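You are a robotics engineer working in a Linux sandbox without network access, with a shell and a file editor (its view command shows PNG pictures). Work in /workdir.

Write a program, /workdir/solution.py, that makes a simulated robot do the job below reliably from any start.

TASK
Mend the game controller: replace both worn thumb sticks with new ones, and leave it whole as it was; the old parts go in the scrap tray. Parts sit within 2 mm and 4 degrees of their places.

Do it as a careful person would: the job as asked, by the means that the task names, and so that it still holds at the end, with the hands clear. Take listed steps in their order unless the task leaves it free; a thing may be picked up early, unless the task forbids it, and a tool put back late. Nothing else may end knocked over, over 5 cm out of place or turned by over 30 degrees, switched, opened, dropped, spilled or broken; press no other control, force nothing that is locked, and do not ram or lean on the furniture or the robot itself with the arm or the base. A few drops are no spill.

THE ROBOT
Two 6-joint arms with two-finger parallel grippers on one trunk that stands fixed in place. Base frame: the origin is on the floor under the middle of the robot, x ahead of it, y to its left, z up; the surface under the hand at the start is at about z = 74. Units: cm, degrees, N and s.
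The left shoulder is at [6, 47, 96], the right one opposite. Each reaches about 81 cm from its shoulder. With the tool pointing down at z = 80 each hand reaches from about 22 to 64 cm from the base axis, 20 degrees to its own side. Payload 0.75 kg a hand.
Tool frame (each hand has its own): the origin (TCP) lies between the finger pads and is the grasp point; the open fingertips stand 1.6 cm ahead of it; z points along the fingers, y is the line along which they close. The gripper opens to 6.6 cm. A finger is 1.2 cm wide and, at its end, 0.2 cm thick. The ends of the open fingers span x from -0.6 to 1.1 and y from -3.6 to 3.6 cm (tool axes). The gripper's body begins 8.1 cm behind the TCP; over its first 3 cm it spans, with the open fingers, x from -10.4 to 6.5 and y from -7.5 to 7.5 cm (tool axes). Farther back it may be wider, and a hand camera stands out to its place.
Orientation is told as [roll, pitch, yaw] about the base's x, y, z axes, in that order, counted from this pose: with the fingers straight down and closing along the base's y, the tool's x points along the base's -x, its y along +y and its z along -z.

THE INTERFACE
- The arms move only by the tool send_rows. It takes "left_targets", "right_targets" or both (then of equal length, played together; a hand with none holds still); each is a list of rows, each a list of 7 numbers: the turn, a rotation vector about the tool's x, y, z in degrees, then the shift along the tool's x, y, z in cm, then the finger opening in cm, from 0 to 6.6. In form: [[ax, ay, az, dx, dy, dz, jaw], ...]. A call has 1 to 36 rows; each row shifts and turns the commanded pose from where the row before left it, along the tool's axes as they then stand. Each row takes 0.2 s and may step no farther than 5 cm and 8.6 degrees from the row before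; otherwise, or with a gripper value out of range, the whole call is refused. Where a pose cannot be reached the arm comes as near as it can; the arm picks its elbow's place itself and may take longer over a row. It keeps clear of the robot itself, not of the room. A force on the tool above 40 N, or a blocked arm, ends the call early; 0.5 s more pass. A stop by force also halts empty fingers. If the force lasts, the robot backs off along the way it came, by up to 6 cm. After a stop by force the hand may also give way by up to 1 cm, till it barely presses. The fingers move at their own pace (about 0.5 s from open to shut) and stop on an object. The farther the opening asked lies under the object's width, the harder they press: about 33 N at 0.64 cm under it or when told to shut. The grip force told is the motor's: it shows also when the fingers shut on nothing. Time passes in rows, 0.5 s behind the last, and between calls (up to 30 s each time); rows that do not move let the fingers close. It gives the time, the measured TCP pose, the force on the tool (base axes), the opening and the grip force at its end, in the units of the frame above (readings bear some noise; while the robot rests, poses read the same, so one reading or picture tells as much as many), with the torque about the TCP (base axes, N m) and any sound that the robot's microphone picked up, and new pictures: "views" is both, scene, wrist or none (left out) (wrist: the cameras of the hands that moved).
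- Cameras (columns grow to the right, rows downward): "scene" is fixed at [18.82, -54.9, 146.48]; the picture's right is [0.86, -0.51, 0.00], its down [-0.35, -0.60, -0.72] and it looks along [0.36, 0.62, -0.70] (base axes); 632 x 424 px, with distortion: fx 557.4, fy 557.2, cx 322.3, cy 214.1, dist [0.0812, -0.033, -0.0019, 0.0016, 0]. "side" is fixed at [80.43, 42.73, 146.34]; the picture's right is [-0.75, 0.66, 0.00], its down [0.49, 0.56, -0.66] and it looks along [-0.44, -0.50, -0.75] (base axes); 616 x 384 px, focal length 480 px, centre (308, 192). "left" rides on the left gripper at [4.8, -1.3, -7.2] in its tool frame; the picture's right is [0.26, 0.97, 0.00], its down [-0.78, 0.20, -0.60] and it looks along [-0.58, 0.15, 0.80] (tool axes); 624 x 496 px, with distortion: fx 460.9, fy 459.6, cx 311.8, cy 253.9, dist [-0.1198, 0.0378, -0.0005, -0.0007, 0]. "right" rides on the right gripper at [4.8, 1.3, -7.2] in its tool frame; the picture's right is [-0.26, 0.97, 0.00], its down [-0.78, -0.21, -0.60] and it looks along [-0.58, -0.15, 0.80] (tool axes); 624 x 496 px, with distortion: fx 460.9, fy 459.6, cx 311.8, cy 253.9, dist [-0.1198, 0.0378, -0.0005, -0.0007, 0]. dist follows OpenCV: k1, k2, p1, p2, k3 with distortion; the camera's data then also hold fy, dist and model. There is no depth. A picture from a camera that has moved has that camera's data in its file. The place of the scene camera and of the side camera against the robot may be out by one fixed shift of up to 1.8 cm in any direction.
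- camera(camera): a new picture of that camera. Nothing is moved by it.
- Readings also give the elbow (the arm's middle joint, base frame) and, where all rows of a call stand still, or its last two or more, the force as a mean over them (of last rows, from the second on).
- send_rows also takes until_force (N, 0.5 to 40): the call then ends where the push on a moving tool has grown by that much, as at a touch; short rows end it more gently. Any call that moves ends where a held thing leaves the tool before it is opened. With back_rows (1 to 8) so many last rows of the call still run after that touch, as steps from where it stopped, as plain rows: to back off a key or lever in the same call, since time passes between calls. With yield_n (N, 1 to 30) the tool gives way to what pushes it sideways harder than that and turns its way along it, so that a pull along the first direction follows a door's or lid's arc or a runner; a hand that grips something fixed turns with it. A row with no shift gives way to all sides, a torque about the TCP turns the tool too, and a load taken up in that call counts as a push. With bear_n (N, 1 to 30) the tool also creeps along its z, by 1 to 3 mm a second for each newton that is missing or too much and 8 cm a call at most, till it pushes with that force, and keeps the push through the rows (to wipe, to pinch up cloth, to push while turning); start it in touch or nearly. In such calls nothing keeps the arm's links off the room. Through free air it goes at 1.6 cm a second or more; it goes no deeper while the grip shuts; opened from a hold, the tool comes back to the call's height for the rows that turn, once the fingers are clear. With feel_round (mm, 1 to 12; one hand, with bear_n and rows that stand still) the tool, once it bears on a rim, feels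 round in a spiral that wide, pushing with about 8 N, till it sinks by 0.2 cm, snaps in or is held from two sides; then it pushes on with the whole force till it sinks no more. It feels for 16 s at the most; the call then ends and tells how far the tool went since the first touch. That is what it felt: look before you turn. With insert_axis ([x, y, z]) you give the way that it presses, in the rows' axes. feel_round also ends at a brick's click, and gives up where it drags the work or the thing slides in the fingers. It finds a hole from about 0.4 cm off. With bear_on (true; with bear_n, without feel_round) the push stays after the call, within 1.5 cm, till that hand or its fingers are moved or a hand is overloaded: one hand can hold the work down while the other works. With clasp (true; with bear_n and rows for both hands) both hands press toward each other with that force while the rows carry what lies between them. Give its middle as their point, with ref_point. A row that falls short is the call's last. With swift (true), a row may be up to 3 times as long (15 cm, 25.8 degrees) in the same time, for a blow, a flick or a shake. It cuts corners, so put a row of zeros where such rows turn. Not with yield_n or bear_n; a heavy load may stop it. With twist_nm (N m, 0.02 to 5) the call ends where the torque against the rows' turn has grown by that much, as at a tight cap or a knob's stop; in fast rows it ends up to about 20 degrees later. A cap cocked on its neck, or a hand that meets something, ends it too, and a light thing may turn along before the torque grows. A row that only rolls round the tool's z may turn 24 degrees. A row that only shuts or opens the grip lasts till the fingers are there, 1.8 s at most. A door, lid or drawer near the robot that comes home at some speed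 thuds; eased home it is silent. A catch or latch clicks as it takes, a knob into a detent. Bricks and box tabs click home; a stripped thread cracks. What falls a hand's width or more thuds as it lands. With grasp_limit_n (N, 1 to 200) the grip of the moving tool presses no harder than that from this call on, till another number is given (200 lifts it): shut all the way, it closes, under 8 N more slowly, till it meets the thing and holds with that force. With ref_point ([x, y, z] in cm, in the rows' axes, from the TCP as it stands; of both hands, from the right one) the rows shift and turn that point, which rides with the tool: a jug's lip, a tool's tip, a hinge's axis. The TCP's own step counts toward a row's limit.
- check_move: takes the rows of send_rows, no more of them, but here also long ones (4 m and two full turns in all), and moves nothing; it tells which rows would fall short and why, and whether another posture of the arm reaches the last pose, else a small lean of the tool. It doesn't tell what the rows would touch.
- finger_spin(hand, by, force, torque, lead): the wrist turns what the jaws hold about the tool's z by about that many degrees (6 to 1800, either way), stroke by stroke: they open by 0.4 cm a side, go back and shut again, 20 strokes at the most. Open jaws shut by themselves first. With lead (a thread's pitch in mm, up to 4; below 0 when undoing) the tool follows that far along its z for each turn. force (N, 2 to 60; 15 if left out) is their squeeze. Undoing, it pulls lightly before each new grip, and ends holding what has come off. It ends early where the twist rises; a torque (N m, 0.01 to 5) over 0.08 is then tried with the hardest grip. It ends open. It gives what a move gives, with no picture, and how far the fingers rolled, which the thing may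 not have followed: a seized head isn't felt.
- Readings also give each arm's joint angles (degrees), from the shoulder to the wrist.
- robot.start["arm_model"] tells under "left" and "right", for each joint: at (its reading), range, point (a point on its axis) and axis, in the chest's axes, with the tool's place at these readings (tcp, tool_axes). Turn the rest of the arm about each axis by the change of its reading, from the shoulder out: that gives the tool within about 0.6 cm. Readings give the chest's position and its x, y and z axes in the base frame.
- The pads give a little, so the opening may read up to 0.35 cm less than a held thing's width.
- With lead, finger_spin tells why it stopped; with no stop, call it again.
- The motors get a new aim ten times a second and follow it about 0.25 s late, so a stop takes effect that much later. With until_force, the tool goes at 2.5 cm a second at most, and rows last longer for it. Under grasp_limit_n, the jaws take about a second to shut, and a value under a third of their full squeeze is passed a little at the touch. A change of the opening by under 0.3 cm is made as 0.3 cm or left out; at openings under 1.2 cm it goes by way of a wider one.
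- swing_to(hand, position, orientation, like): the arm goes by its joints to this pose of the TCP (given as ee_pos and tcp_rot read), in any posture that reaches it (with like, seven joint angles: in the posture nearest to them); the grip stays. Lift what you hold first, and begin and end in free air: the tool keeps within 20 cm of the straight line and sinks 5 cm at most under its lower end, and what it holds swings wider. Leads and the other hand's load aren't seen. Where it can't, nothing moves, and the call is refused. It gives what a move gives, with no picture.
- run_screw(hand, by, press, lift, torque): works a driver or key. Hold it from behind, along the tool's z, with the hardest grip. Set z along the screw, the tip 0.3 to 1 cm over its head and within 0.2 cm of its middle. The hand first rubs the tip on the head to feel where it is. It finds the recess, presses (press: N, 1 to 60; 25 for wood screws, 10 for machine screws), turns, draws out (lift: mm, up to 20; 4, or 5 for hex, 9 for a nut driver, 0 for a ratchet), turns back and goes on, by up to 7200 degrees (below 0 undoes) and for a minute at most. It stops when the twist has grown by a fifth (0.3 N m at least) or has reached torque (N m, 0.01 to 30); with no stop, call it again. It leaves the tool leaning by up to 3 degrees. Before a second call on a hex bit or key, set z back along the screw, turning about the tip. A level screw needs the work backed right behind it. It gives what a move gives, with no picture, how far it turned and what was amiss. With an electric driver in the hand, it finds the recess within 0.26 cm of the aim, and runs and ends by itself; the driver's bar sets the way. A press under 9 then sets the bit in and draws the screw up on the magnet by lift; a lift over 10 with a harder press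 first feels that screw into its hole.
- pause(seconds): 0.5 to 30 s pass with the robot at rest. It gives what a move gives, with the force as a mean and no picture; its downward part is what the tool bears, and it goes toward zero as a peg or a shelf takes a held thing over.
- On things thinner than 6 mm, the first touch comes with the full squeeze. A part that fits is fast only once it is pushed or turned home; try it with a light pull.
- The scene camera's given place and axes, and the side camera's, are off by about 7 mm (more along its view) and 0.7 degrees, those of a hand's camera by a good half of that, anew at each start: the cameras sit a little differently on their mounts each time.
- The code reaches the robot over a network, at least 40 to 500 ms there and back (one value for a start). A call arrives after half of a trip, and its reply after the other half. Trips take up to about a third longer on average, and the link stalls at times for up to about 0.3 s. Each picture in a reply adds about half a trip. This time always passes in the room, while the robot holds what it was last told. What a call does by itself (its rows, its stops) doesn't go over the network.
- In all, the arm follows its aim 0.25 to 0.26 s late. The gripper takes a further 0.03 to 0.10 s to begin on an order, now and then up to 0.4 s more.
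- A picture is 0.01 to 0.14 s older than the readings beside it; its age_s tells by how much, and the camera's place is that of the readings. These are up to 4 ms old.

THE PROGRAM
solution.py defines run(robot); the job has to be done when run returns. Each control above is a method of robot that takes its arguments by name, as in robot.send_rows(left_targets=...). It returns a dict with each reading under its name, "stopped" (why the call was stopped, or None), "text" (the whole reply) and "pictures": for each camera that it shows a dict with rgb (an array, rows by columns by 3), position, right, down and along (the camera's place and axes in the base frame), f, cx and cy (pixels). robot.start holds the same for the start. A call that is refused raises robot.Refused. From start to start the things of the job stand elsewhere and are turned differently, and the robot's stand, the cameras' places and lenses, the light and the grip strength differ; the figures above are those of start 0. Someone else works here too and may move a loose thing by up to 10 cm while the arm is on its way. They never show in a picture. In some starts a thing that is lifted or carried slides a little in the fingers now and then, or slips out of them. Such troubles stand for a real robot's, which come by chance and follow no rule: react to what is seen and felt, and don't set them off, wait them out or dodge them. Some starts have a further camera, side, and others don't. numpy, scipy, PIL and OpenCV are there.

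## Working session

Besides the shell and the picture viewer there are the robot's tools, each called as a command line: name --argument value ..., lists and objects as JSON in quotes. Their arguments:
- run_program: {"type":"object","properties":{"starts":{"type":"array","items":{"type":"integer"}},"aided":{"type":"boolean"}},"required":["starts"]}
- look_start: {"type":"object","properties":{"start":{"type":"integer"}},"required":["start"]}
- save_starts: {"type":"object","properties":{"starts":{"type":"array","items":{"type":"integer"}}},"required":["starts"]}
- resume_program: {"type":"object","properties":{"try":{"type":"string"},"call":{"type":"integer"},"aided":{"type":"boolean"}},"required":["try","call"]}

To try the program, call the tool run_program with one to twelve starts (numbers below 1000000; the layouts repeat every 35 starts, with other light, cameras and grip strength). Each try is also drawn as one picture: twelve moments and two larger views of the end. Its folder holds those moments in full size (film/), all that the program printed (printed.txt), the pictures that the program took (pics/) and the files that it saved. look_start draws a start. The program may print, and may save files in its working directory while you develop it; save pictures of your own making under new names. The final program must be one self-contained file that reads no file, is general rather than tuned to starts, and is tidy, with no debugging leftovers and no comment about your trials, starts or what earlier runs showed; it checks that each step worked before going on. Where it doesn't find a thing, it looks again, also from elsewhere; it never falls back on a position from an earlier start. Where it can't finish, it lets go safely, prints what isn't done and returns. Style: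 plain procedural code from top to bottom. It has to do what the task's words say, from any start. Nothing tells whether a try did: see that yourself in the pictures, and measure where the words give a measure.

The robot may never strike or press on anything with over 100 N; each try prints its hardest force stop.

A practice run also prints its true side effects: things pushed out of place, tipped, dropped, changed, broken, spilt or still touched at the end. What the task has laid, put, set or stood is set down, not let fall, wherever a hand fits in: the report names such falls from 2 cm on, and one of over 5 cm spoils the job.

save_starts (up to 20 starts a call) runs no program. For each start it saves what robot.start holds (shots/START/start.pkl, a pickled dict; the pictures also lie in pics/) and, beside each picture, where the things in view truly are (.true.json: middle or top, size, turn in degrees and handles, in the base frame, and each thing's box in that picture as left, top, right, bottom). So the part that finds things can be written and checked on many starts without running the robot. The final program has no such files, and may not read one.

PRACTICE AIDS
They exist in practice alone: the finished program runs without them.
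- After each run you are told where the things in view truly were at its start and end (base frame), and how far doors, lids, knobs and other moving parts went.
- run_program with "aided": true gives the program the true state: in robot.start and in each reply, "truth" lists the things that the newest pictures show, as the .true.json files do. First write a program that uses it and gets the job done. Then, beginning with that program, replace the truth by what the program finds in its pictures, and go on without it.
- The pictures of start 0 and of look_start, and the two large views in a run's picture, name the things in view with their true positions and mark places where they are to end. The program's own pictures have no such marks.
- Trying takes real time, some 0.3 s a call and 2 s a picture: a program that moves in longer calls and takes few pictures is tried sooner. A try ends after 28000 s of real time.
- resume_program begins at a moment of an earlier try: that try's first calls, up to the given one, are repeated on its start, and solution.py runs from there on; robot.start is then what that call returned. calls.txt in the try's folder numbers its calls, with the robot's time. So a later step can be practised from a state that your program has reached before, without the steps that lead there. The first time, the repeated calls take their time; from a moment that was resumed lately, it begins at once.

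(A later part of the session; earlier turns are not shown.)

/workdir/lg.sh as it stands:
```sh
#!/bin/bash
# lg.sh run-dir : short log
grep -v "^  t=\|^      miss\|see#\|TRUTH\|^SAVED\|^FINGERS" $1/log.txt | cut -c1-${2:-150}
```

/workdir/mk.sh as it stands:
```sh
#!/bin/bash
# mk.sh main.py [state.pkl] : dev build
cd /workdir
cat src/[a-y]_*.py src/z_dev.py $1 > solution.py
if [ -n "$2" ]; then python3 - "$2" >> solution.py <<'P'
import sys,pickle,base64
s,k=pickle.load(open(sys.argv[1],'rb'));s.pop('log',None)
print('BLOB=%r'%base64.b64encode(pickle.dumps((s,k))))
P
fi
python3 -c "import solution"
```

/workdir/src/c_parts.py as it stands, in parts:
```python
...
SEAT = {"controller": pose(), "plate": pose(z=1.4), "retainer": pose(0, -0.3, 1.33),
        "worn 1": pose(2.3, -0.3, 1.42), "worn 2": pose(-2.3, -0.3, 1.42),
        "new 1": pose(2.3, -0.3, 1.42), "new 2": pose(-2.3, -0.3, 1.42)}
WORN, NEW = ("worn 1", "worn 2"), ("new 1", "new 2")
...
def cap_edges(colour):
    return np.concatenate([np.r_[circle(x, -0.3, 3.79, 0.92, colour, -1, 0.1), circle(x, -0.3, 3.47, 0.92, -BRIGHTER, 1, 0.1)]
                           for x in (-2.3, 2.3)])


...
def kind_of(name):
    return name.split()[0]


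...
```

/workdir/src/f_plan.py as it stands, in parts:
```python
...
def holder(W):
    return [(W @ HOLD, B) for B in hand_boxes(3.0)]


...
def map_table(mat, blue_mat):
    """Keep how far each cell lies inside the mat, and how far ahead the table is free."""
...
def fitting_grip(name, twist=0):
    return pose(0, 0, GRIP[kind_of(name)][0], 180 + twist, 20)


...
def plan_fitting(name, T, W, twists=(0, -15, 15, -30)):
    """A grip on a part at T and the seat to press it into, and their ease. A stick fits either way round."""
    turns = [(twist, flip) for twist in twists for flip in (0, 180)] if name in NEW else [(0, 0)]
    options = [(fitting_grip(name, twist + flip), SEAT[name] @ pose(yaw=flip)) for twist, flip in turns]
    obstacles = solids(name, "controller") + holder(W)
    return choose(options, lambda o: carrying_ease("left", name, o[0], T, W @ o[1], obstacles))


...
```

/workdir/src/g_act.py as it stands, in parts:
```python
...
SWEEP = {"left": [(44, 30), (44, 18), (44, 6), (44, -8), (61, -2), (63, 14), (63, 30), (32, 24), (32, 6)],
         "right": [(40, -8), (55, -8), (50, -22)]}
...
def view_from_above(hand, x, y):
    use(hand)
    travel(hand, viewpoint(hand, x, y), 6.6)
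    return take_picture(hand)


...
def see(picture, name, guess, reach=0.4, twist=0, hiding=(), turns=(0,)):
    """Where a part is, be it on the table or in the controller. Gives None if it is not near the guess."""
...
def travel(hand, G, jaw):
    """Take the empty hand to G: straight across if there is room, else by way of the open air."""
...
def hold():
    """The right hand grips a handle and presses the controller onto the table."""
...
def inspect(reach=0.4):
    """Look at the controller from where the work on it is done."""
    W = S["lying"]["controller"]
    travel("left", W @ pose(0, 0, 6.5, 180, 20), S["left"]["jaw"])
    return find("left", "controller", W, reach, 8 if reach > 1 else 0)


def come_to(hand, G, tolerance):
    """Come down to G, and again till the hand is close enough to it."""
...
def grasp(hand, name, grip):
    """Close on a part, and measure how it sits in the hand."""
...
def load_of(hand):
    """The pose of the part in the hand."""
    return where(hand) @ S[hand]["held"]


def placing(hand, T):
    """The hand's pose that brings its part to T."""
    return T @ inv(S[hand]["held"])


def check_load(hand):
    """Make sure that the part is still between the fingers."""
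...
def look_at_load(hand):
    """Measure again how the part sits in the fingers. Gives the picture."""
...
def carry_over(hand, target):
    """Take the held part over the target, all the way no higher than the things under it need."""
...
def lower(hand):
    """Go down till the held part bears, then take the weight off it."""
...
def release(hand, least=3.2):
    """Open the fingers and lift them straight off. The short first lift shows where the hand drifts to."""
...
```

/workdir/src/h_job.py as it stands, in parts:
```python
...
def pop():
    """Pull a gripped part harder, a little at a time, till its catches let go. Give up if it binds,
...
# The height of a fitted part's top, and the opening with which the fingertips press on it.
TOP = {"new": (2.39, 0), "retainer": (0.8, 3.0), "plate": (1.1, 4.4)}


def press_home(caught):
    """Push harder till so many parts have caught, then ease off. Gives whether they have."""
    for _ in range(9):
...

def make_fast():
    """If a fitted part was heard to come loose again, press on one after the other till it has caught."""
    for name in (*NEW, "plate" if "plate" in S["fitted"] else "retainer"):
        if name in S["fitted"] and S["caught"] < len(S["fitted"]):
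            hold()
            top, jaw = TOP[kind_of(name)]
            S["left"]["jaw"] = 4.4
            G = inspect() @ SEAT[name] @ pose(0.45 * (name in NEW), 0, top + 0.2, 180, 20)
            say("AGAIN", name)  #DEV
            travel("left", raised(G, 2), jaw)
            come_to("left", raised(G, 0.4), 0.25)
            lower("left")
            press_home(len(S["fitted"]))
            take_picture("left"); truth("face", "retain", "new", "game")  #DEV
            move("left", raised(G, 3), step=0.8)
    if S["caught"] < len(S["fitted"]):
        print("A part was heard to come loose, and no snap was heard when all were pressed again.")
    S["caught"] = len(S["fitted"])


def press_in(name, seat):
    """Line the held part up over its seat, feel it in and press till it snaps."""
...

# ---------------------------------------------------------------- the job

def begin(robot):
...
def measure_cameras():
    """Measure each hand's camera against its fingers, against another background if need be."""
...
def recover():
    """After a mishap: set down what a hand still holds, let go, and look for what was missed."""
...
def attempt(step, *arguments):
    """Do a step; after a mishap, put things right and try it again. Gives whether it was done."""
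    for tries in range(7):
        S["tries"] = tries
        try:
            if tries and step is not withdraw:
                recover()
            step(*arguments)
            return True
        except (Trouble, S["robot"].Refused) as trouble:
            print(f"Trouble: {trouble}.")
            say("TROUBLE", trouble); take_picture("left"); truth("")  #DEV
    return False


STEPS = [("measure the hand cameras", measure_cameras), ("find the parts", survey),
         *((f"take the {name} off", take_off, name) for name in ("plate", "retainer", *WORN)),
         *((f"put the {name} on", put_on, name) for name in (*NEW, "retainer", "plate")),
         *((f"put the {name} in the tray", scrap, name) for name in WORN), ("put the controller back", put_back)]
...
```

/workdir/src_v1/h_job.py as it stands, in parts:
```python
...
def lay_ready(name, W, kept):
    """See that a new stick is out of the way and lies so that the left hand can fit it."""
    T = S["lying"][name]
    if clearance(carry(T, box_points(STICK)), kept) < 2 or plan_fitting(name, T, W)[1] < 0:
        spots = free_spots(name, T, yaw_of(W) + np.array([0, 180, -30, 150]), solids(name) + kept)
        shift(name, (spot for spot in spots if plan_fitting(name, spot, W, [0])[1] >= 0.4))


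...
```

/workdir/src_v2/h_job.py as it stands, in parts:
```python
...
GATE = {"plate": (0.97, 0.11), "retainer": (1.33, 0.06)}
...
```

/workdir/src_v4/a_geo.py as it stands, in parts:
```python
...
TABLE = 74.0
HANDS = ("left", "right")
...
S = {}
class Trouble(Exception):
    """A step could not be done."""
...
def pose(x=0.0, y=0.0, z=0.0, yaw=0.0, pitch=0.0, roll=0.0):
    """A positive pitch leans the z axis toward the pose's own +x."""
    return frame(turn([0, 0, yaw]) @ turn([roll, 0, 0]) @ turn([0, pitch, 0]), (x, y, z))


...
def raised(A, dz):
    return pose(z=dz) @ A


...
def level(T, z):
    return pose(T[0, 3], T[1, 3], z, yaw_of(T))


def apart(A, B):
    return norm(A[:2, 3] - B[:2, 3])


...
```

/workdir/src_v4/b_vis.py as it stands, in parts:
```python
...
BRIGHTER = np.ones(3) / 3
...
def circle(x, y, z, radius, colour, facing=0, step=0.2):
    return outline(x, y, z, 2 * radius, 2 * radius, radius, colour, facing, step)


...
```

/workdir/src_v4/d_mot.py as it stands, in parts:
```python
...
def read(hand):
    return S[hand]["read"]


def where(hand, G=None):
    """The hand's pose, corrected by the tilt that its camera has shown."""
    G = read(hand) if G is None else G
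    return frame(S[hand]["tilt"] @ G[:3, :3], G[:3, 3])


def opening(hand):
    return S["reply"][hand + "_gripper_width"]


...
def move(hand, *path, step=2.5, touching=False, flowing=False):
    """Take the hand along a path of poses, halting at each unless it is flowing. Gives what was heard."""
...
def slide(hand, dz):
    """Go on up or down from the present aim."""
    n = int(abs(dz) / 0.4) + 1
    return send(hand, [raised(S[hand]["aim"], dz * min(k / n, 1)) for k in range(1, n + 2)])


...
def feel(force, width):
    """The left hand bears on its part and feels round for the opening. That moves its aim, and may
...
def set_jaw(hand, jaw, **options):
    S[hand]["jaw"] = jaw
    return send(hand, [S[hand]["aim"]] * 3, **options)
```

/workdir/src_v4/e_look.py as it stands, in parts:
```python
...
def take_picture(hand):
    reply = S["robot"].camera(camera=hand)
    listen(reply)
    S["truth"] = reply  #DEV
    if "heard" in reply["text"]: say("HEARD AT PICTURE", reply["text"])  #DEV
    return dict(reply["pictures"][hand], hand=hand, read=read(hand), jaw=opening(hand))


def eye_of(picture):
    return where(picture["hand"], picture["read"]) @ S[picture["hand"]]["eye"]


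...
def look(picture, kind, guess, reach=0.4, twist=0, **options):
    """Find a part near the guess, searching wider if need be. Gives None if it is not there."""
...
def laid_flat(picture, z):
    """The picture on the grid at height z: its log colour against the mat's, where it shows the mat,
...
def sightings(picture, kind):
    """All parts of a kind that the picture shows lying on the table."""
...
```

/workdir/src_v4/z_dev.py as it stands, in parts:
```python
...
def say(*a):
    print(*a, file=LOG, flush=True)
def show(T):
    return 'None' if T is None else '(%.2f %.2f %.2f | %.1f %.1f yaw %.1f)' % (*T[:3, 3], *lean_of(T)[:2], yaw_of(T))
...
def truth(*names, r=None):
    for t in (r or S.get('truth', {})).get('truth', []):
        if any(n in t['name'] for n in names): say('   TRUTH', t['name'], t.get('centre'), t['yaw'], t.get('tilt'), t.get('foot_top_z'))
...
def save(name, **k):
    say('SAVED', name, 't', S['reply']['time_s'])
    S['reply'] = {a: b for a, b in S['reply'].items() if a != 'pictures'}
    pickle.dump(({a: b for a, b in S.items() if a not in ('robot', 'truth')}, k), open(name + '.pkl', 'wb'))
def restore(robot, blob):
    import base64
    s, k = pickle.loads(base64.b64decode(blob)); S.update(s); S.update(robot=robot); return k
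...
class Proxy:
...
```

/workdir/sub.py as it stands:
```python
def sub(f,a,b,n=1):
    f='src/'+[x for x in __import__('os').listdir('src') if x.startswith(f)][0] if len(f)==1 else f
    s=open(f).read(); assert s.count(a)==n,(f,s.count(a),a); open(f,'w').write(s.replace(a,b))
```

View /workdir/v/a.png

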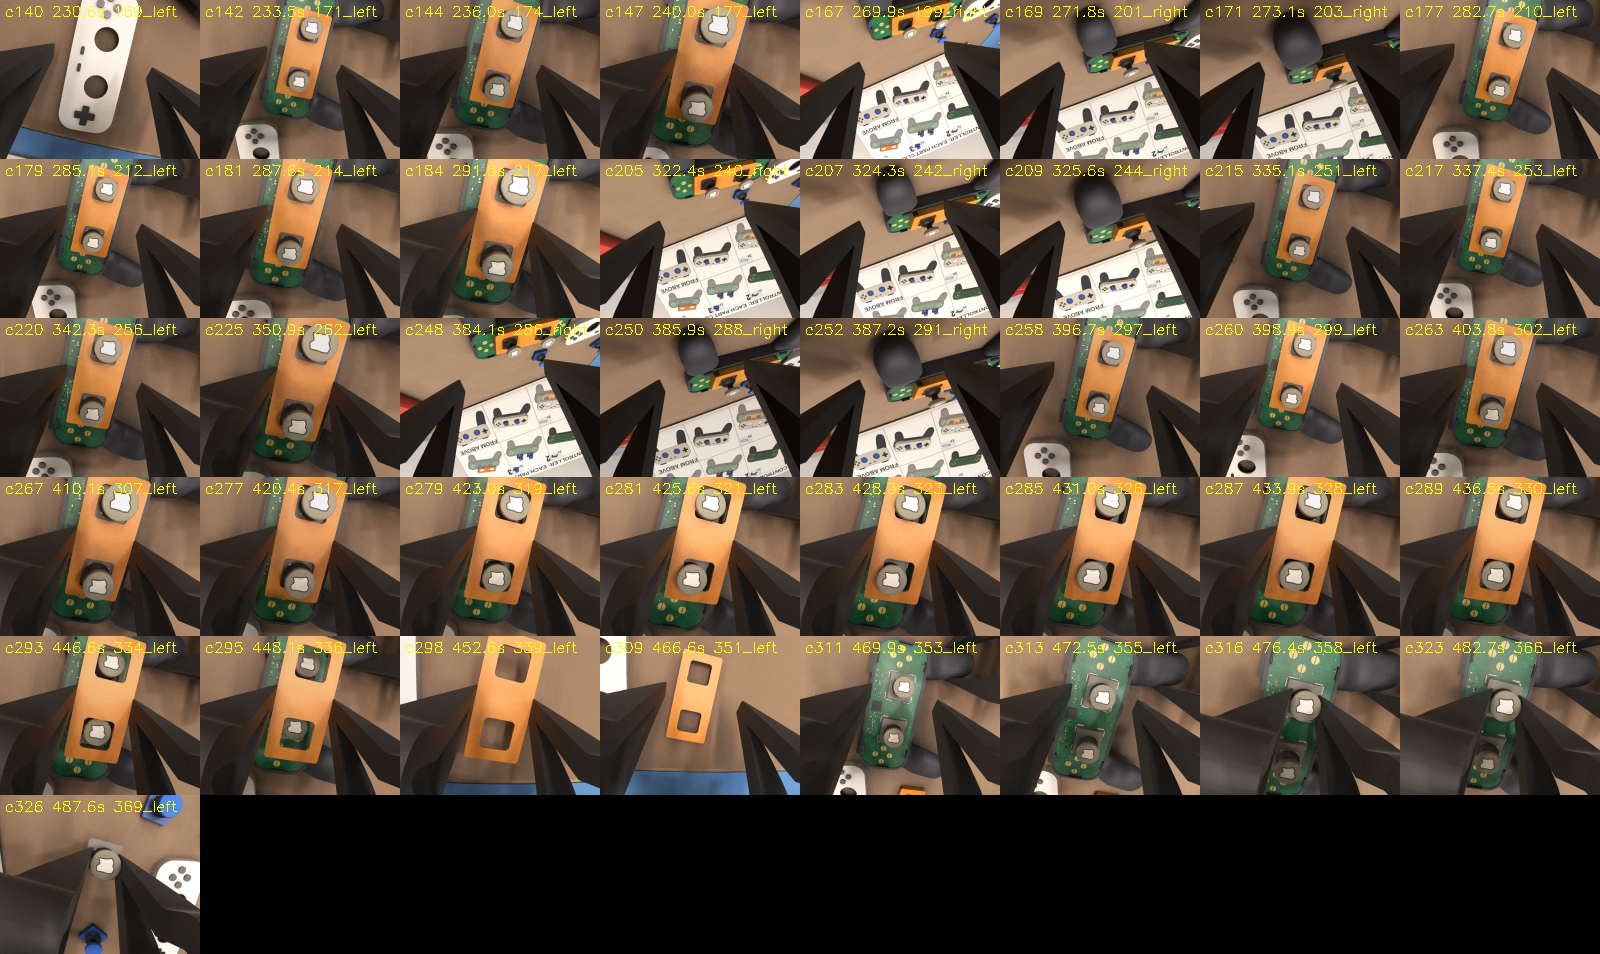

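```bash
cd /workdir && cp -r src src_v5 && cat sub.py && grep -n "DEV" src/h_job.py | head -20 && python3 - <<'E'
import re
s=open('src/h_job.py').read()
i=s.index('def make_fast');j=s.index('# ---------------------------------------------------------------- the job')
print(s[i:j])
E
```

```text
def sub(f,a,b,n=1):
    f='src/'+[x for x in __import__('os').listdir('src') if x.startswith(f)][0] if len(f)==1 else f
    s=open(f).read(); assert s.count(a)==n,(f,s.count(a),a); open(f,'w').write(s.replace(a,b))
17:            say("   POP", _, gap(start, where("left"))[3:], "pop" * (S["caught"] < caught))  #DEV
37:        say("   CAP", name, seated, lifted)  #DEV
53:        say("   UP", attempt, show(off), seen is None)  #DEV
57:                say("   TRY", show(inv(W @ SEAT[name]) @ load_of("left")))  #DEV
65:                say("   PASS", lift); truth("worn", "game")  #DEV
83:    say("PARK", name, show(spot), value)  #DEV
110:            say("   PUSH", S["reply"]["left_contact_force"], S["caught"])  #DEV
123:            say("AGAIN", name)  #DEV
128:            take_picture("left"); truth("face", "retain", "new", "game")  #DEV
144:        say("   OFF", show(off))  #DEV
151:    say("   DOWN", show(inv(W @ seat) @ load_of("left")))  #DEV
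158:        say("   FELT", show(off), S["caught"]); truth("face", "retain", "new", "game")  #DEV
173:    say("FIT", name, show(grip), value)  #DEV
186:    say("   HOME", show(inv(W @ seat) @ where("left")))  #DEV
188:    truth("face", "retain", "new", "game")  #DEV
239:    say("SCRAP", name, hand, show(grip), show(spot), value)  #DEV
244:    say("   VIEW", show(inv(tray) @ where(hand)), showing(dict(look_at_load(hand)), inv(where(hand) @ S[hand]["eye"]) @ tray, EDGES["tray"], fingers_in(dict(hand=hand, jaw=1.69))).sum())  #DEV
303:            say("TROUBLE", trouble); take_picture("left"); truth("")  #DEV
def make_fast():
    """If a fitted part was heard to come loose again, press on one after the other till it has caught."""
    for name in (*NEW, "plate" if "plate" in S["fitted"] else "retainer"):
        if name in S["fitted"] and S["caught"] < len(S["fitted"]):
            hold()
            top, jaw = TOP[kind_of(name)]
            S["left"]["jaw"] = 4.4
            G = inspect() @ SEAT[name] @ pose(0.45 * (name in NEW), 0, top + 0.2, 180, 20)
            say("AGAIN", name)  #DEV
            travel("left", raised(G, 2), jaw)
            come_to("left", raised(G, 0.4), 0.25)
            lower("left")
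            press_home(len(S["fitted"]))
            take_picture("left"); truth("face", "retain", "new", "game")  #DEV
            move("left", raised(G, 3), step=0.8)
    if S["caught"] < len(S["fitted"]):
        print("A part was heard to come loose, and no snap was heard when all were pressed again.")
    S["caught"] = len(S["fitted"])


def press_in(name, seat):
    """Line the held part up over its seat, feel it in and press till it snaps."""
    W = S["lying"]["controller"]
    hover = {"plate": 1.9, "retainer": 2.1, "new": 0.45}[kind_of(name)]
    for attempt in range(7):
        picture = look_at_load("left")
        seen = None if name == "plate" else see(picture, "controller", W, hiding=[(kind_of(name), load_of("left"))])
        W = W if seen is None else seen
        off = inv(W @ seat) @ load_of("left")
        say("   OFF", show(off))  #DEV
        if attempt and abs(off[:2, 3]).max() < 0.06:
            break
        approach("left", placing("left", raised(W @ seat, hover)), -0.8)
    S["lying"]["controller"] = W
    caught = S["caught"] + 1
    slide("left", -off[2, 3] - 0.3)
    say("   DOWN", show(inv(W @ seat) @ load_of("left")))  #DEV
    for _ in range(3):
        if S["caught"] >= caught:
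            break
        feel(10, 3)
        look_at_load("left")
        off = inv(W @ seat) @ load_of("left")
        say("   FELT", show(off), S["caught"]); truth("face", "retain", "new", "game")  #DEV
        if off[2, 3] < 0.5:
            break
    return press_home(caught)


def put_on(name):
    """Fetch a part from the mat and snap it into the controller."""
    if name in S["fitted"]:
        return make_fast()
    W = S["lying"]["controller"]
    lay_ready(name, W, holder(W))
    hold()
    W = S["lying"]["controller"]
    (grip, seat), value = plan_fitting(name, S["lying"][name], W)
    say("FIT", name, show(grip), value)  #DEV
    grasp("left", name, grip)
    carry_over("left", W @ seat)
    for _ in range(2):
        snapped = press_in(name, seat)
        threaded = name in GATE and (inv(S["lying"]["controller"] @ seat) @ load_of("left"))[2, 3] < 0.7
        if snapped or threaded:
            break
    else:
        raise Trouble(f"the {name} does not snap in")
    S["fitted"].add(name)
    del S["lying"][name]
    release("left", 4.8)
    say("   HOME", show(inv(W @ seat) @ where("left")))  #DEV
    inspect()
    truth("face", "retain", "new", "game")  #DEV
    make_fast()
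```

```bash
cd /workdir && python3 - <<'E'
s=open('src/h_job.py').read()
i=s.index('def make_fast');j=s.index('# ---------------------------------------------------------------- the job')
new='''def press_in(name, seat):
    """Line the held part up over its seat, feel it in and press till it snaps."""
    W, in_place = S["lying"]["controller"], name in S["fitted"]
    hover, stroke = (0.4, -0.35) if in_place else (HOVER[kind_of(name)], -0.8)
    for attempt in range(7):
        picture = look_at_load("left")
        if name == "plate":
            seen = look(picture, "caps on plate", W, 0.2) if in_place else None
        else:
            seen = see(picture, "controller", W, hiding=[(kind_of(name), load_of("left"))])
        W = W if seen is None else seen
        off = inv(W @ seat) @ load_of("left")
        say("   OFF", show(off), seen is None)  #DEV
        if attempt and abs(off[:2, 3]).max() < (0.15 if in_place else 0.06):
            break
        approach("left", placing("left", raised(W @ seat, hover)), stroke)
    S["lying"]["controller"] = W
    caught = S["caught"] + 1
    slide("left", -off[2, 3] - 0.3)
    say("   DOWN", show(inv(W @ seat) @ load_of("left")))  #DEV
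    for _ in range(3):
        if S["caught"] >= caught:
            break
        feel(10, 3)
        look_at_load("left")
        off = inv(W @ seat) @ load_of("left")
        say("   FELT", show(off), S["caught"]); truth("face", "retain", "new", "game")  #DEV
        if off[2, 3] < 0.5:
            break
    return press_home(caught)


def press_on(name):
    """Press with the fingertips on a part that lies in its place."""
    top, jaw = TOP[kind_of(name)]
    S["left"]["jaw"] = 4.4
    G = inspect() @ SEAT[name] @ pose(0.45 * (name in NEW), 0, top + 0.2, 180, 20)
    say("AGAIN", name)  #DEV
    travel("left", raised(G, 2), jaw)
    come_to("left", raised(G, 0.4), 0.25)
    lower("left")
    press_home(len(S["fitted"]))
    take_picture("left"); truth("face", "retain", "new", "game")  #DEV
    move("left", raised(G, 3), step=0.8)


def square_up(name):
    """Grip a part that lies askew in its place, and press it in straight."""
    say("SQUARE", name)  #DEV
    grasp("left", name, fitting_grip(name))
    press_in(name, SEAT[name])
    release("left", 4.8)
    inspect()
    truth("face", "retain", "new", "game")  #DEV


def make_fast():
    """If a fitted part has not caught, or was heard to come loose again, work on one after the other till it has."""
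    sticks = [name for name in NEW if name in S["fitted"]]
    uppermost = [name for name in ("plate", "retainer") if name in S["fitted"]][:1] or sticks
    for remedy, names in ((press_on, uppermost), (square_up, uppermost), (press_on, sticks)):
        for name in names:
            if S["caught"] < len(S["fitted"]):
                hold()
                remedy(name)
    if S["caught"] < len(S["fitted"]):
        raise Trouble("a part lies loose in the controller")
    S["caught"] = len(S["fitted"])


def put_on(name):
    """Fetch a part from the mat and snap it into the controller."""
    if name in S["fitted"]:
        return make_fast()
    W = S["lying"]["controller"]
    lay_ready(name, W, holder(W))
    hold()
    W = S["lying"]["controller"]
    (grip, seat), value = plan_fitting(name, S["lying"][name], W)
    say("FIT", name, show(grip), value)  #DEV
    grasp("left", name, grip)
    carry_over("left", W @ seat)
    for _ in range(2):
        snapped = press_in(name, seat)
        threaded = name in GATE and (inv(S["lying"]["controller"] @ seat) @ load_of("left"))[2, 3] < 0.7
        if snapped or threaded:
            break
    else:
        raise Trouble(f"the {name} does not snap in")
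    S["fitted"].add(name)
    del S["lying"][name]
    release("left", 4.8)
    say("   HOME", show(inv(W @ seat) @ where("left")))  #DEV
    inspect()
    truth("face", "retain", "new", "game")  #DEV
    make_fast()


'''
s=s[:i]+new+s[j:]
s=s.replace('''TOP = {"new": (2.39, 0), "retainer": (0.8, 3.0), "plate": (1.1, 4.4)}
''','''TOP = {"new": (2.39, 0), "retainer": (0.8, 3.0), "plate": (1.1, 4.4)}

# How high over its seat a part is lined up.
HOVER = {"new": 0.45, "retainer": 2.1, "plate": 1.9}
''')
s=s.replace("for tries in range(7):","for tries in range(10):")
open('src/h_job.py','w').write(s)
E
cat > mh.py <<'E'


_approach = approach
def approach(hand, G, stroke):
    """emulated slip while a part hovers over its seat"""
    name = S[hand]['load']
    if name and name not in S['fitted'] and S.get('hover_drop', {}).get(name) is not None:
        S['hover_drop'][name] -= 1
        if S['hover_drop'][name] < 0:
            del S['hover_drop'][name]
            heard = _approach(hand, G @ pose(*RNG.normal(0, SCATTER, 2), 0, RNG.normal(0, 10 * SCATTER)), stroke)
            say('EMULATED DROP', name)
            S[hand]['jaw'] = min(6.6, opening(hand) + 1.3); _send(hand, [S[hand]['aim']] * 4)
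            _send(hand, [raised(S[hand]['aim'], 2)] * 2); S[hand]['jaw'] = 0; _send(hand, [S[hand]['aim']] * 4)
            return heard
    return _approach(hand, G, stroke)
SCATTER = 0.15


def run(robot):
    robot = Proxy(robot)
    if "BLOB" in globals():
        first = restore(robot, BLOB)["next"]
    else:
        begin(robot); measure_cameras(); first = 0
    S['hover_drop'] = dict(HOVER_DROPS)
    for k, (words, *step) in list(enumerate(STEPS[1:]))[first:LAST]:
        say("=====", k, words); S["step"] = k
        if not attempt(*step):
            print("Not done:", words)
            break
        save("s%d" % (k + 1), next=k + 1)
    attempt(withdraw)
LAST = 9
HOVER_DROPS = {"plate": 1, "retainer": 1, "new 2": 1}
E
grep -n "def take_picture" -A6 src/e_look.py; for s in 200 201 204; do grep "SAVED s[678] " runs/051_start$s/log.txt; done; ls runs/051_start200/*.pkl | head -20
```

```text
9:def take_picture(hand):
10-    reply = S["robot"].camera(camera=hand)
11-    listen(reply)
12-    S["truth"] = reply  #DEV
13-    if "heard" in reply["text"]: say("HEARD AT PICTURE", reply["text"])  #DEV
14-    return dict(reply["pictures"][hand], hand=hand, read=read(hand), jaw=opening(hand))
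15-
SAVED s6 t 452.6
SAVED s7 t 517.5
SAVED s8 t 565.9
SAVED s6 t 348.3
SAVED s7 t 400.7
SAVED s8 t 451.4
SAVED s6 t 437.7
SAVED s7 t 515.7
SAVED s8 t 569.8
runs/051_start200/s1.pkl
runs/051_start200/s10.pkl
runs/051_start200/s11.pkl
runs/051_start200/s12.pkl
runs/051_start200/s2.pkl
runs/051_start200/s3.pkl
runs/051_start200/s4.pkl
runs/051_start200/s5.pkl
runs/051_start200/s6.pkl
runs/051_start200/s7.pkl
runs/051_start200/s8.pkl
runs/051_start200/s9.pkl
runs/051_start200/survey.pkl
```

```bash
cd /workdir && cat > m224.py <<'E'


def run(robot):
    begin(robot); measure_cameras()
    right, left = ([view_from_above(hand, *place) for place in SWEEP[hand][:7]] for hand in HANDS[::-1])
    for name, pictures in (("controller", right), ("tray", right), ("controller", left)):
        found = [(apart(T, eye_of(picture)), T) for picture in pictures for T in sightings(picture, name)]
        if found:
            S["lying"][name] = level(min(found, key=lambda f: f[0])[1], TABLE)
    sticks = []
    for seen in sorted((sightings(picture, "worn") for picture in left), key=len, reverse=True):
        sticks += [T for T in seen if all(apart(T, other) > 3 for other in sticks)]
    S["lying"].update(zip(WORN, (level(T, TABLE) for T in sticks)))
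    S["home"] = S["lying"]["controller"]
    map_table(*np.any([laid_flat(picture, 0)[1:] for picture in right + left], axis=0))
    S.update(fitted={"new 1", "new 2", "retainer"}, caught=3, fallen={"plate"}, tries=1)
    S["lying"]["plate"] = S["lying"]["controller"] @ SEAT["plate"]
    for n, T in S['lying'].items(): say('LYING', n, show(T))
    recover()
    print(attempt(put_on, "plate"))
    attempt(withdraw)
E
./mk.sh m224.py; grep -n "t 400.7\|400.7 s" runs/051_start201/calls.txt; grep -n " 348.3 s" runs/051_start201/calls.txt;  grep -n " 451.4 s" runs/051_start201/calls.txt
```

```text
249:249 400.7 s send_rows
224:224 348.3 s send_rows
276:276 451.4 s send_rows
```

resume_program --try "055_start224" --call 319 --aided true

```text
start 224: the program ran to its end; ended at 713 s after 88 calls; force stops 0; side effects: none; picture: runs/056_start224/film.png
truly, at the start (base frame, cm): game controller middle [48.5, 15.0, 75.1], turned -61.0 degrees; new thumb stick middle [56.5, 27.7, 75.3], turned 156.0 degrees; new thumb stick middle [57.7, 32.8, 75.3], turned -177.0 degrees; controller faceplate middle [50.6, 16.1, 76.1], turned -61.0 degrees; worn thumb stick middle [49.2, 18.0, 76.6], turned -61.0 degrees; worn thumb stick middle [51.5, 14.0, 76.6], turned -61.0 degrees; scrap top [58.8, -12.0, 74.4], turned -90.0 degrees; phone frame middle [42.6, 51.0, 75.4], turned -90.0 degrees; flat battery middle [51.8, 51.0, 75.4], turned -90.0 degrees; large parts rest middle [51.8, 51.0, 74.9], turned -90.0 degrees; phone back shell middle [61.0, 51.0, 75.5], turned -90.0 degrees; scrap tray middle [58.8, -12.0, 75.4], turned -90.0 degrees
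truly, at the end (base frame, cm): game controller middle [49.0, 13.9, 75.1], turned -91.0 degrees; new thumb stick middle [51.2, 16.1, 76.6], turned 89.0 degrees; new thumb stick middle [51.1, 11.5, 76.6], turned -91.0 degrees; stick retainer middle [51.2, 13.8, 75.7], turned -90.0 degrees; controller faceplate middle [51.5, 13.8, 76.1], turned -91.0 degrees; worn thumb stick middle [59.7, 16.2, 75.3], turned -88.0 degrees; worn thumb stick middle [58.1, 10.3, 75.3], turned -74.0 degrees; scrap top [58.8, -12.0, 74.4], turned -90.0 degrees; phone frame middle [42.6, 51.0, 75.4], turned -90.0 degrees; cloth tray middle [51.8, -35.0, 75.1], turned -90.0 degrees; flat battery middle [51.8, 51.0, 75.4], turned -90.0 degrees; large parts rest middle [51.8, 51.0, 74.9], turned -90.0 degrees; phone back shell middle [61.0, 51.0, 75.5], turned -90.0 degrees; scrap tray middle [58.8, -12.0, 75.4], turned -90.0 degrees
True
```

```bash
cd /workdir && ./lg.sh runs/056_start224 140 | tail -40; grep -A22 SQUARE runs/056_start224/log.txt | cut -c1-170 | tail -12; grep "TRUTH" runs/056_start224/log.txt | grep -i "face\|game" | tail -8
```

```text
LYING tray (58.49 -11.26 74.00 | -0.0 0.0 yaw 92.6)
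LYING controller (50.99 13.26 74.00 | -0.0 0.0 yaw -93.3)
LYING worn 1 (59.61 14.48 74.00 | -0.0 0.0 yaw 88.6)
LYING worn 2 (57.76 8.60 74.00 | -0.0 0.0 yaw 102.9)
LYING plate (50.99 13.26 75.40 | -0.0 0.0 yaw -93.3)
   FALLEN plate 0.96 (50.57 13.13 74.94 | 0.4 0.5 yaw -92.9)
WORK (50.99 13.26 74.00 | -0.0 0.0 yaw -93.3) -> (50.99 13.26 74.00 | -0.0 0.0 yaw -93.3) -0.15708893297492343
AGAIN plate
   PUSH [-1.0, 0.3, 5.7] 3
   PUSH [-4.2, 2.6, 11.8] 3
   PUSH [-0.4, -0.5, 15.2] 3
   PUSH [-3.1, 2.1, 20.6] 3
   PUSH [-3.4, 2.7, 24.9] 3
   PUSH [-5.2, 3.5, 28.7] 3
   PUSH [-10.6, 6.6, 34.1] 3
SQUARE plate
   GRASPED plate 5.32 (-0.02 0.06 0.58 | 0.3 -20.1 yaw 179.9)
   OFF (-0.05 0.05 0.01 | 0.2 0.2 yaw -0.4) True
   OFF (-0.03 -0.01 0.03 | 0.4 0.1 yaw -0.1) True
   DOWN (-0.01 0.03 0.01 | 0.5 -0.0 yaw 0.1)
   FELT (0.04 0.11 -0.35 | -0.2 -0.3 yaw 1.1) 4
      miss [-0.01 -0.03  0.34] sag [-0.32  0.26  1.78  0.06 -0.47 -0.46]
  see#73 l plate 220/226 (50.80 13.62 75.13 | -0.2 0.1 yaw -97.6) hand in it (-0.03 -0.02 3.03 | 1.1 -20.3 yaw -179.9)
  t=668.4 l (50.71 13.79 75.61 | -20.1 2.5 yaw 82.4) F [-5.9, 2.7, 2.3] jaw 6.6 lag [-1.34  0.83 -2.5 ]
      miss [-0.09  0.17 -0.02] sag [-0.32  0.26  1.78  0.06 -0.47 -0.46]
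  t=670.8 l (51.03 13.64 75.85 | -20.3 2.3 yaw 82.2) F [-1.4, 0.4, 1.3] jaw 6.6 lag [-1.61  0.9  -2.73]
      miss [0.23 0.02 0.22] sag [-0.32  0.26  1.78  0.06 -0.47 -0.46]
  t=673.2 l (50.85 13.62 75.74 | -20.2 2.4 yaw 82.4) F [0.2, 0.4, 0.9] jaw 6.6 lag [-1.56  0.91 -2.73]
      miss [ 0.05 -0.    0.11] sag [-0.32  0.26  1.78  0.06 -0.47 -0.46]
  t=674.6 l (50.86 13.63 75.71 | -20.2 2.5 yaw 82.3) F [0.1, -0.9, 4.2] jaw 5.32 lag [-1.56  0.9  -2.7 ]
   GRASPED plate 5.32 (-0.02 0.06 0.58 | 0.3 -20.1 yaw 179.9)
  see#74 l plate 200/215 (50.86 13.67 75.14 | -0.1 0.0 yaw -98.0) hand in it (0.04 0.01 0.57 | 0.4 -20.3 yaw -179.7)
  see#75 l plate 209/248 (50.86 13.67 75.14 | -0.1 -0.1 yaw -98.0) hand in it (0.04 0.01 0.57 | 0.3 -20.2 yaw -179.7)
   TRUTH controller faceplate [50.9, 13.6, 76.3] -91.0 0 [75.7, 77.0]
   TRUTH game controller [48.9, 13.9, 75.1] -90.0 1 [73.9, 76.2]
   TRUTH controller faceplate [51.3, 13.9, 76.4] -92.0 1 [75.7, 77.1]
   TRUTH game controller [49.1, 13.9, 75.1] -91.0 1 [73.9, 76.2]
   TRUTH controller faceplate [51.4, 13.9, 76.1] -91.0 1 [75.4, 76.8]
   TRUTH game controller [49.1, 13.9, 75.1] -91.0 1 [73.9, 76.2]
   TRUTH controller faceplate [51.4, 13.9, 76.1] -91.0 1 [75.4, 76.8]
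```

```bash
cd /workdir && python3 - <<'E'
from sub import sub
sub('c','''def cap_edges(colour):
    return np.concatenate([np.r_[circle(x, -0.3, 3.79, 0.92, colour, -1, 0.1), circle(x, -0.3, 3.47, 0.92, -BRIGHTER, 1, 0.1)]''','''def cap_edges(top, wall=-BRIGHTER):
    return np.concatenate([np.r_[circle(x, -0.3, 3.79, 0.92, top, -1, 0.1), circle(x, -0.3, 3.47, 0.92, wall, 1, 0.1)]''')
sub('c','''"caps on retainer": cap_edges((1, 0, -1)),
         **{''','''"caps on retainer": cap_edges((1, 0, -1)),
         "new caps": cap_edges((1, 0, -1), (1, 0, -1)), **{''')
sub('h','look(picture, "caps on plate", W, 0.2) if in_place','look(picture, "new caps", W, 0.2) if in_place')
E
./mk.sh mh.py runs/051_start201/s6.pkl
```

```text
(no output)
```

resume_program --try "051_start201" --call 224 --aided true

```text
start 201: the program ran to its end; ended at 895 s after 243 calls; force stops 0; side effects: none; picture: runs/057_start201/film.png
truly, at the start (base frame, cm): game controller middle [37.5, 17.9, 75.1], turned -132.0 degrees; new thumb stick middle [35.1, 34.5, 75.3], turned -160.0 degrees; new thumb stick middle [40.2, 4.3, 75.3], turned 171.0 degrees; stick retainer middle [39.0, 16.5, 75.7], turned -132.0 degrees; controller faceplate middle [39.2, 16.3, 76.1], turned -132.0 degrees; worn thumb stick middle [40.6, 18.2, 76.6], turned -132.0 degrees; worn thumb stick middle [37.5, 14.8, 76.6], turned -132.0 degrees; scrap top [43.8, -7.0, 74.4], turned -90.0 degrees; scrap tray middle [43.8, -7.0, 75.4], turned -90.0 degrees; cloth tray middle [36.8, -30.0, 75.1], turned -90.0 degrees; phone back shell middle [46.0, 56.0, 75.5], turned -90.0 degrees; flat battery middle [36.8, 56.0, 75.4], turned -90.0 degrees; large parts rest middle [36.8, 56.0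, 74.9], turned -90.0 degrees; phone frame middle [27.6, 56.0, 75.4], turned -90.0 degrees; controller leaflet middle [66.9, 22.2, 87.3], turned -91.0 degrees
truly, at the end (base frame, cm): game controller middle [39.0, 15.5, 75.1], turned -104.0 degrees; new thumb stick middle [41.6, 17.2, 76.6], turned -104.0 degrees; new thumb stick middle [40.5, 12.8, 76.6], turned -103.0 degrees; stick retainer middle [41.0, 15.0, 75.7], turned -103.0 degrees; controller faceplate middle [41.3, 14.9, 76.1], turned -104.0 degrees; worn thumb stick middle [52.9, 8.4, 75.3], turned -89.0 degrees; worn thumb stick middle [51.6, 2.6, 75.3], turned -89.0 degrees; scrap top [43.8, -7.0, 74.4], turned -90.0 degrees; cloth tray middle [36.8, -30.0, 75.1], turned -90.0 degrees; flat battery middle [36.8, 56.0, 75.4], turned -90.0 degrees; phone frame middle [27.6, 56.0, 75.4], turned -90.0 degrees; large parts rest middle [36.8, 56.0, 74.9], turned -90.0 degrees; phone back shell middle [46.0, 56.0, 75.5], turned -90.0 degrees; controller leaflet middle [66.9, 22.2, 87.3], turned -91.0 degrees; scrap tray middle [43.8, -7.0, 75.4], turned -90.0 degrees
Trouble: the retainer slipped out of the fingers.
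Trouble: the plate slipped out of the fingers.
```

```bash
cd /workdir; ./lg.sh runs/057_start201 120 | grep -v PUSH | tail -70; grep "caps" runs/057_start201/log.txt | cut -c1-120
```

```text
===== 6 put the new 2 on
FIT new 2 (0.00 0.00 0.95 | -0.0 -20.0 yaw 180.0) 2.5094842195103837
   GRASPED new 2 1.67 (-0.00 0.14 0.97 | 0.5 -20.2 yaw -179.7)
   CARRY new 2 [1.5 1.5 1.5 1.5 1.8 2.3 3.3 3.3 3.3 3.3 3.3 3.3 3.3 3.3]
   OFF (0.17 -0.40 1.36 | -0.3 0.0 yaw -0.3) False
   OFF (0.00 -0.05 0.37 | 0.1 -0.3 yaw -0.3) False
   DOWN (0.03 0.02 0.02 | 0.2 -0.6 yaw -0.1)
   FELT (0.06 0.09 -0.01 | 0.2 -0.3 yaw 0.4) 1
   HOME (-0.02 0.03 5.30 | 0.3 -20.7 yaw -179.4)
===== 7 put the retainer on
FIT retainer (0.00 0.00 0.35 | -0.0 -20.0 yaw 180.0) 0.3991978835334038
   GRASPED retainer 3.6 (0.06 0.20 0.38 | 0.3 -20.2 yaw -180.0)
   CARRY retainer [1.5 2.1 2.7 3.  3.5 4.5 4.8 4.8 4.8 4.8 4.8 4.8]
   OFF (0.27 -0.03 3.34 | 1.2 0.4 yaw -0.4) False
   OFF (0.03 -0.15 2.12 | 0.4 -0.7 yaw -0.5) False
EMULATED DROP retainer
TROUBLE the retainer slipped out of the fingers
   FALLEN retainer 0.83 (39.43 14.59 76.58 | -12.3 -39.0 yaw -86.7)
SHIFT retainer left (0.00 0.00 0.35 | -0.0 0.0 yaw 0.0) (39.50 14.69 76.67 | -10.8 -40.6 yaw -86.2) -> (29.00 19.00 74.4
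   GRASPED retainer 3.6 (-0.15 0.28 0.29 | -0.1 0.3 yaw 0.5)
   CARRY retainer [3.3 3.5 3.5 3.5 3.5 3.2 2.9 2.7 2.9 3. ]
   FALLEN retainer 0.91 (29.46 18.88 74.60 | 1.4 -0.4 yaw -86.6)
SHIFT retainer left (0.00 0.00 0.35 | -0.0 20.0 yaw 0.0) (29.46 18.88 74.00 | -0.0 0.0 yaw -86.6) -> (29.00 20.50 74.00 
   GRASPED retainer 3.6 (-0.02 -0.09 0.29 | -0.0 20.1 yaw 0.1)
   CARRY retainer [1.5 1.5 1.5 1.5 1.5]
WORK (41.34 14.56 74.43 | -0.0 0.0 yaw -103.1) -> (41.34 14.56 74.43 | -0.0 0.0 yaw -103.1) 0.46523544803632433
FIT retainer (0.00 0.00 0.35 | -0.0 -20.0 yaw 180.0) 0.29391843500985804
   GRASPED retainer 3.6 (0.01 0.16 0.38 | 0.3 -20.1 yaw -179.9)
   CARRY retainer [2.3 3.3 3.3 3.3 3.3 3.8 4.8 4.8 4.8 4.8]
   OFF (0.34 -0.23 3.04 | 0.4 0.2 yaw -0.2) False
   OFF (0.11 -0.29 1.89 | -0.4 -0.4 yaw -0.4) False
   OFF (0.06 0.05 2.10 | 0.3 -0.4 yaw -0.2) False
   DOWN (0.05 0.03 0.10 | 0.3 -0.5 yaw 0.3)
   FELT (-0.01 0.06 0.01 | 0.2 0.2 yaw 1.0) 3
   HOME (0.12 0.37 4.92 | 1.5 -21.4 yaw -179.5)
===== 8 put the plate on
FIT plate (0.00 0.00 0.50 | -0.0 -20.0 yaw 180.0) 1.0873678526185702
   GRASPED plate 5.3 (0.02 0.20 0.60 | 0.5 -20.0 yaw 179.9)
   CARRY plate [1.5 2.3 3.3 3.3 3.8 4.8 4.8 4.8 4.8 4.8 4.8 4.8 4.8 4.8]
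   OFF (0.02 0.02 3.06 | 0.4 0.1 yaw -0.1) True
   OFF (-0.00 -0.20 1.87 | 0.1 0.3 yaw -0.2) True
EMULATED DROP plate
TROUBLE the plate slipped out of the fingers
   FALLEN plate 0.85 (39.91 15.11 77.64 | -0.9 -11.4 yaw -104.1)
SHIFT plate left (0.00 0.00 0.50 | -0.0 0.0 yaw 180.0) (39.80 15.00 77.05 | -2.8 -13.8 yaw -103.2) -> (42.50 28.00 74.45
   GRASPED plate 5.3 (-0.10 -0.08 0.53 | 0.2 -0.1 yaw -179.8)
   CARRY plate [4.5 4.5 4.5 4.5 4.5 4.5 4.5 4.5 4.5 4.5 4.5 4.5 4.5 3.6 3.3 3.3 3.3 3.3 3. ]
   FALLEN plate 0.99 (43.23 28.13 74.55 | -2.1 0.0 yaw 166.3)
WORK (41.49 14.52 74.45 | 0.0 0.0 yaw -103.8) -> (41.49 14.52 74.45 | 0.0 0.0 yaw -103.8) 0.5450167681443734
FIT plate (0.00 0.00 0.50 | -0.0 -20.0 yaw 180.0) 1.0873678526185728
   GRASPED plate 5.3 (-0.19 -0.03 0.52 | 0.0 -19.6 yaw 179.8)
   CARRY plate [2.3 3.3 3.3 3.3 3.3 3.8 4.8 4.8 4.8 4.8 4.8 4.8 4.8 4.8 4.8 4.8 4.8]
   OFF (-0.10 -0.23 2.84 | 0.2 0.2 yaw -0.3) True
   OFF (-0.01 -0.18 1.78 | -0.4 0.2 yaw -0.5) True
   OFF (0.04 0.10 2.02 | 0.3 -0.0 yaw 0.0) True
   OFF (-0.01 -0.12 1.88 | -0.2 0.3 yaw -0.1) True
   OFF (0.01 0.12 2.08 | 0.4 -0.0 yaw 0.1) True
   OFF (0.05 0.07 1.91 | 0.0 -0.1 yaw 0.0) True
   OFF (0.07 0.04 2.02 | 0.2 -0.1 yaw 0.1) True
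   DOWN (-0.03 0.14 0.03 | 0.2 -0.2 yaw 0.2)
   FELT (-0.02 0.21 -0.01 | -0.1 0.7 yaw 0.1) 3
   HOME (0.13 0.15 4.97 | 0.9 -19.7 yaw -179.7)
```

```bash
cd /workdir && cat > mk2.py <<'E'


_press_in = press_in
def press_in(name, seat):
    """test: leave the part askew in its place"""
    if name in S['askew'] and name not in S['fitted']:
        yaw, dx, dy = S['askew'].pop(name)
        W, hover = S['lying']['controller'], HOVER[kind_of(name)]
        for attempt in range(5):
            picture = look_at_load("left")
            seen = None if name == "plate" else see(picture, "controller", W, hiding=[(kind_of(name), load_of("left"))])
            W = W if seen is None else seen
            off = inv(W @ seat) @ load_of("left")
            if attempt and abs(off[:2, 3]).max() < 0.08: break
            approach("left", placing("left", raised(W @ seat, hover)), -0.8)
        if name in GATE: slide("left", 0.45 - off[2, 3])
        for _ in range(2): move("left", placing("left", raised(W @ seat @ pose(dx, dy, 0, yaw), 0.42)), step=0.3, touching=True)
        say('LEFT ASKEW', name, show(inv(W @ seat) @ load_of("left")))
        set_jaw("left", min(6.6, opening("left") + 2.6)); move("left", raised(where("left"), 1), raised(where("left"), 4), step=0.8)
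        take_picture("left"); truth("face", "retain", "new", "game")
        set_jaw("left", 0); check_load("left")
    return _press_in(name, seat)


def run(robot):
    first = restore(robot, BLOB)["next"]
    S['askew'] = dict(ASKEW)
    for k, (words, *step) in list(enumerate(STEPS[1:]))[first:LAST]:
        say("=====", k, words); S["step"] = k
        if not attempt(*step):
            print("Not done:", words)
            break
        save("s%d" % (k + 1), next=k + 1)
    attempt(withdraw)
LAST = 9
ASKEW = {"plate": (5, 0, 0.1), "retainer": (-5, 0.1, 0.1), "new 2": (10, 0.25, 0.2)}
E
./mk.sh mk2.py runs/051_start201/s6.pkl
```

```text
(no output)
```

resume_program --try "051_start201" --call 224 --aided true

```text
start 201: the program ran to its end; ended at 838 s after 248 calls; force stops 0; side effects: none; picture: runs/058_start201/film.png
truly, at the start (base frame, cm): game controller middle [37.5, 17.9, 75.1], turned -132.0 degrees; new thumb stick middle [35.1, 34.5, 75.3], turned -160.0 degrees; new thumb stick middle [40.2, 4.3, 75.3], turned 171.0 degrees; stick retainer middle [39.0, 16.5, 75.7], turned -132.0 degrees; controller faceplate middle [39.2, 16.3, 76.1], turned -132.0 degrees; worn thumb stick middle [40.6, 18.2, 76.6], turned -132.0 degrees; worn thumb stick middle [37.5, 14.8, 76.6], turned -132.0 degrees; scrap top [43.8, -7.0, 74.4], turned -90.0 degrees; scrap tray middle [43.8, -7.0, 75.4], turned -90.0 degrees; cloth tray middle [36.8, -30.0, 75.1], turned -90.0 degrees; phone back shell middle [46.0, 56.0, 75.5], turned -90.0 degrees; flat battery middle [36.8, 56.0, 75.4], turned -90.0 degrees; large parts rest middle [36.8, 56.0, 74.9], turned -90.0 degrees; phone frame middle [27.6, 56.0, 75.4], turned -90.0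 degrees; controller leaflet middle [66.9, 22.2, 87.3], turned -91.0 degrees
truly, at the end (base frame, cm): game controller middle [39.2, 15.3, 75.1], turned -102.0 degrees; new thumb stick middle [41.8, 17.1, 76.6], turned -102.0 degrees; new thumb stick middle [40.8, 12.6, 76.6], turned -101.0 degrees; stick retainer middle [41.3, 14.9, 75.7], turned -102.0 degrees; controller faceplate middle [41.6, 14.8, 76.1], turned -102.0 degrees; worn thumb stick middle [52.9, 8.4, 75.3], turned -89.0 degrees; worn thumb stick middle [51.6, 2.6, 75.3], turned -89.0 degrees; scrap top [43.8, -7.0, 74.4], turned -90.0 degrees; cloth tray middle [36.8, -30.0, 75.1], turned -90.0 degrees; flat battery middle [36.8, 56.0, 75.4], turned -90.0 degrees; phone frame middle [27.6, 56.0, 75.4], turned -90.0 degrees; large parts rest middle [36.8, 56.0, 74.9], turned -90.0 degrees; phone back shell middle [46.0, 56.0, 75.5], turned -90.0 degrees; controller leaflet middle [66.9, 22.2, 87.3], turned -91.0 degrees; scrap tray middle [43.8, -7.0, 75.4], turned -90.0 degrees
Trouble: the new 2 slipped out of the fingers.
Trouble: the retainer slipped out of the fingers.
Trouble: the plate slipped out of the fingers.
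```

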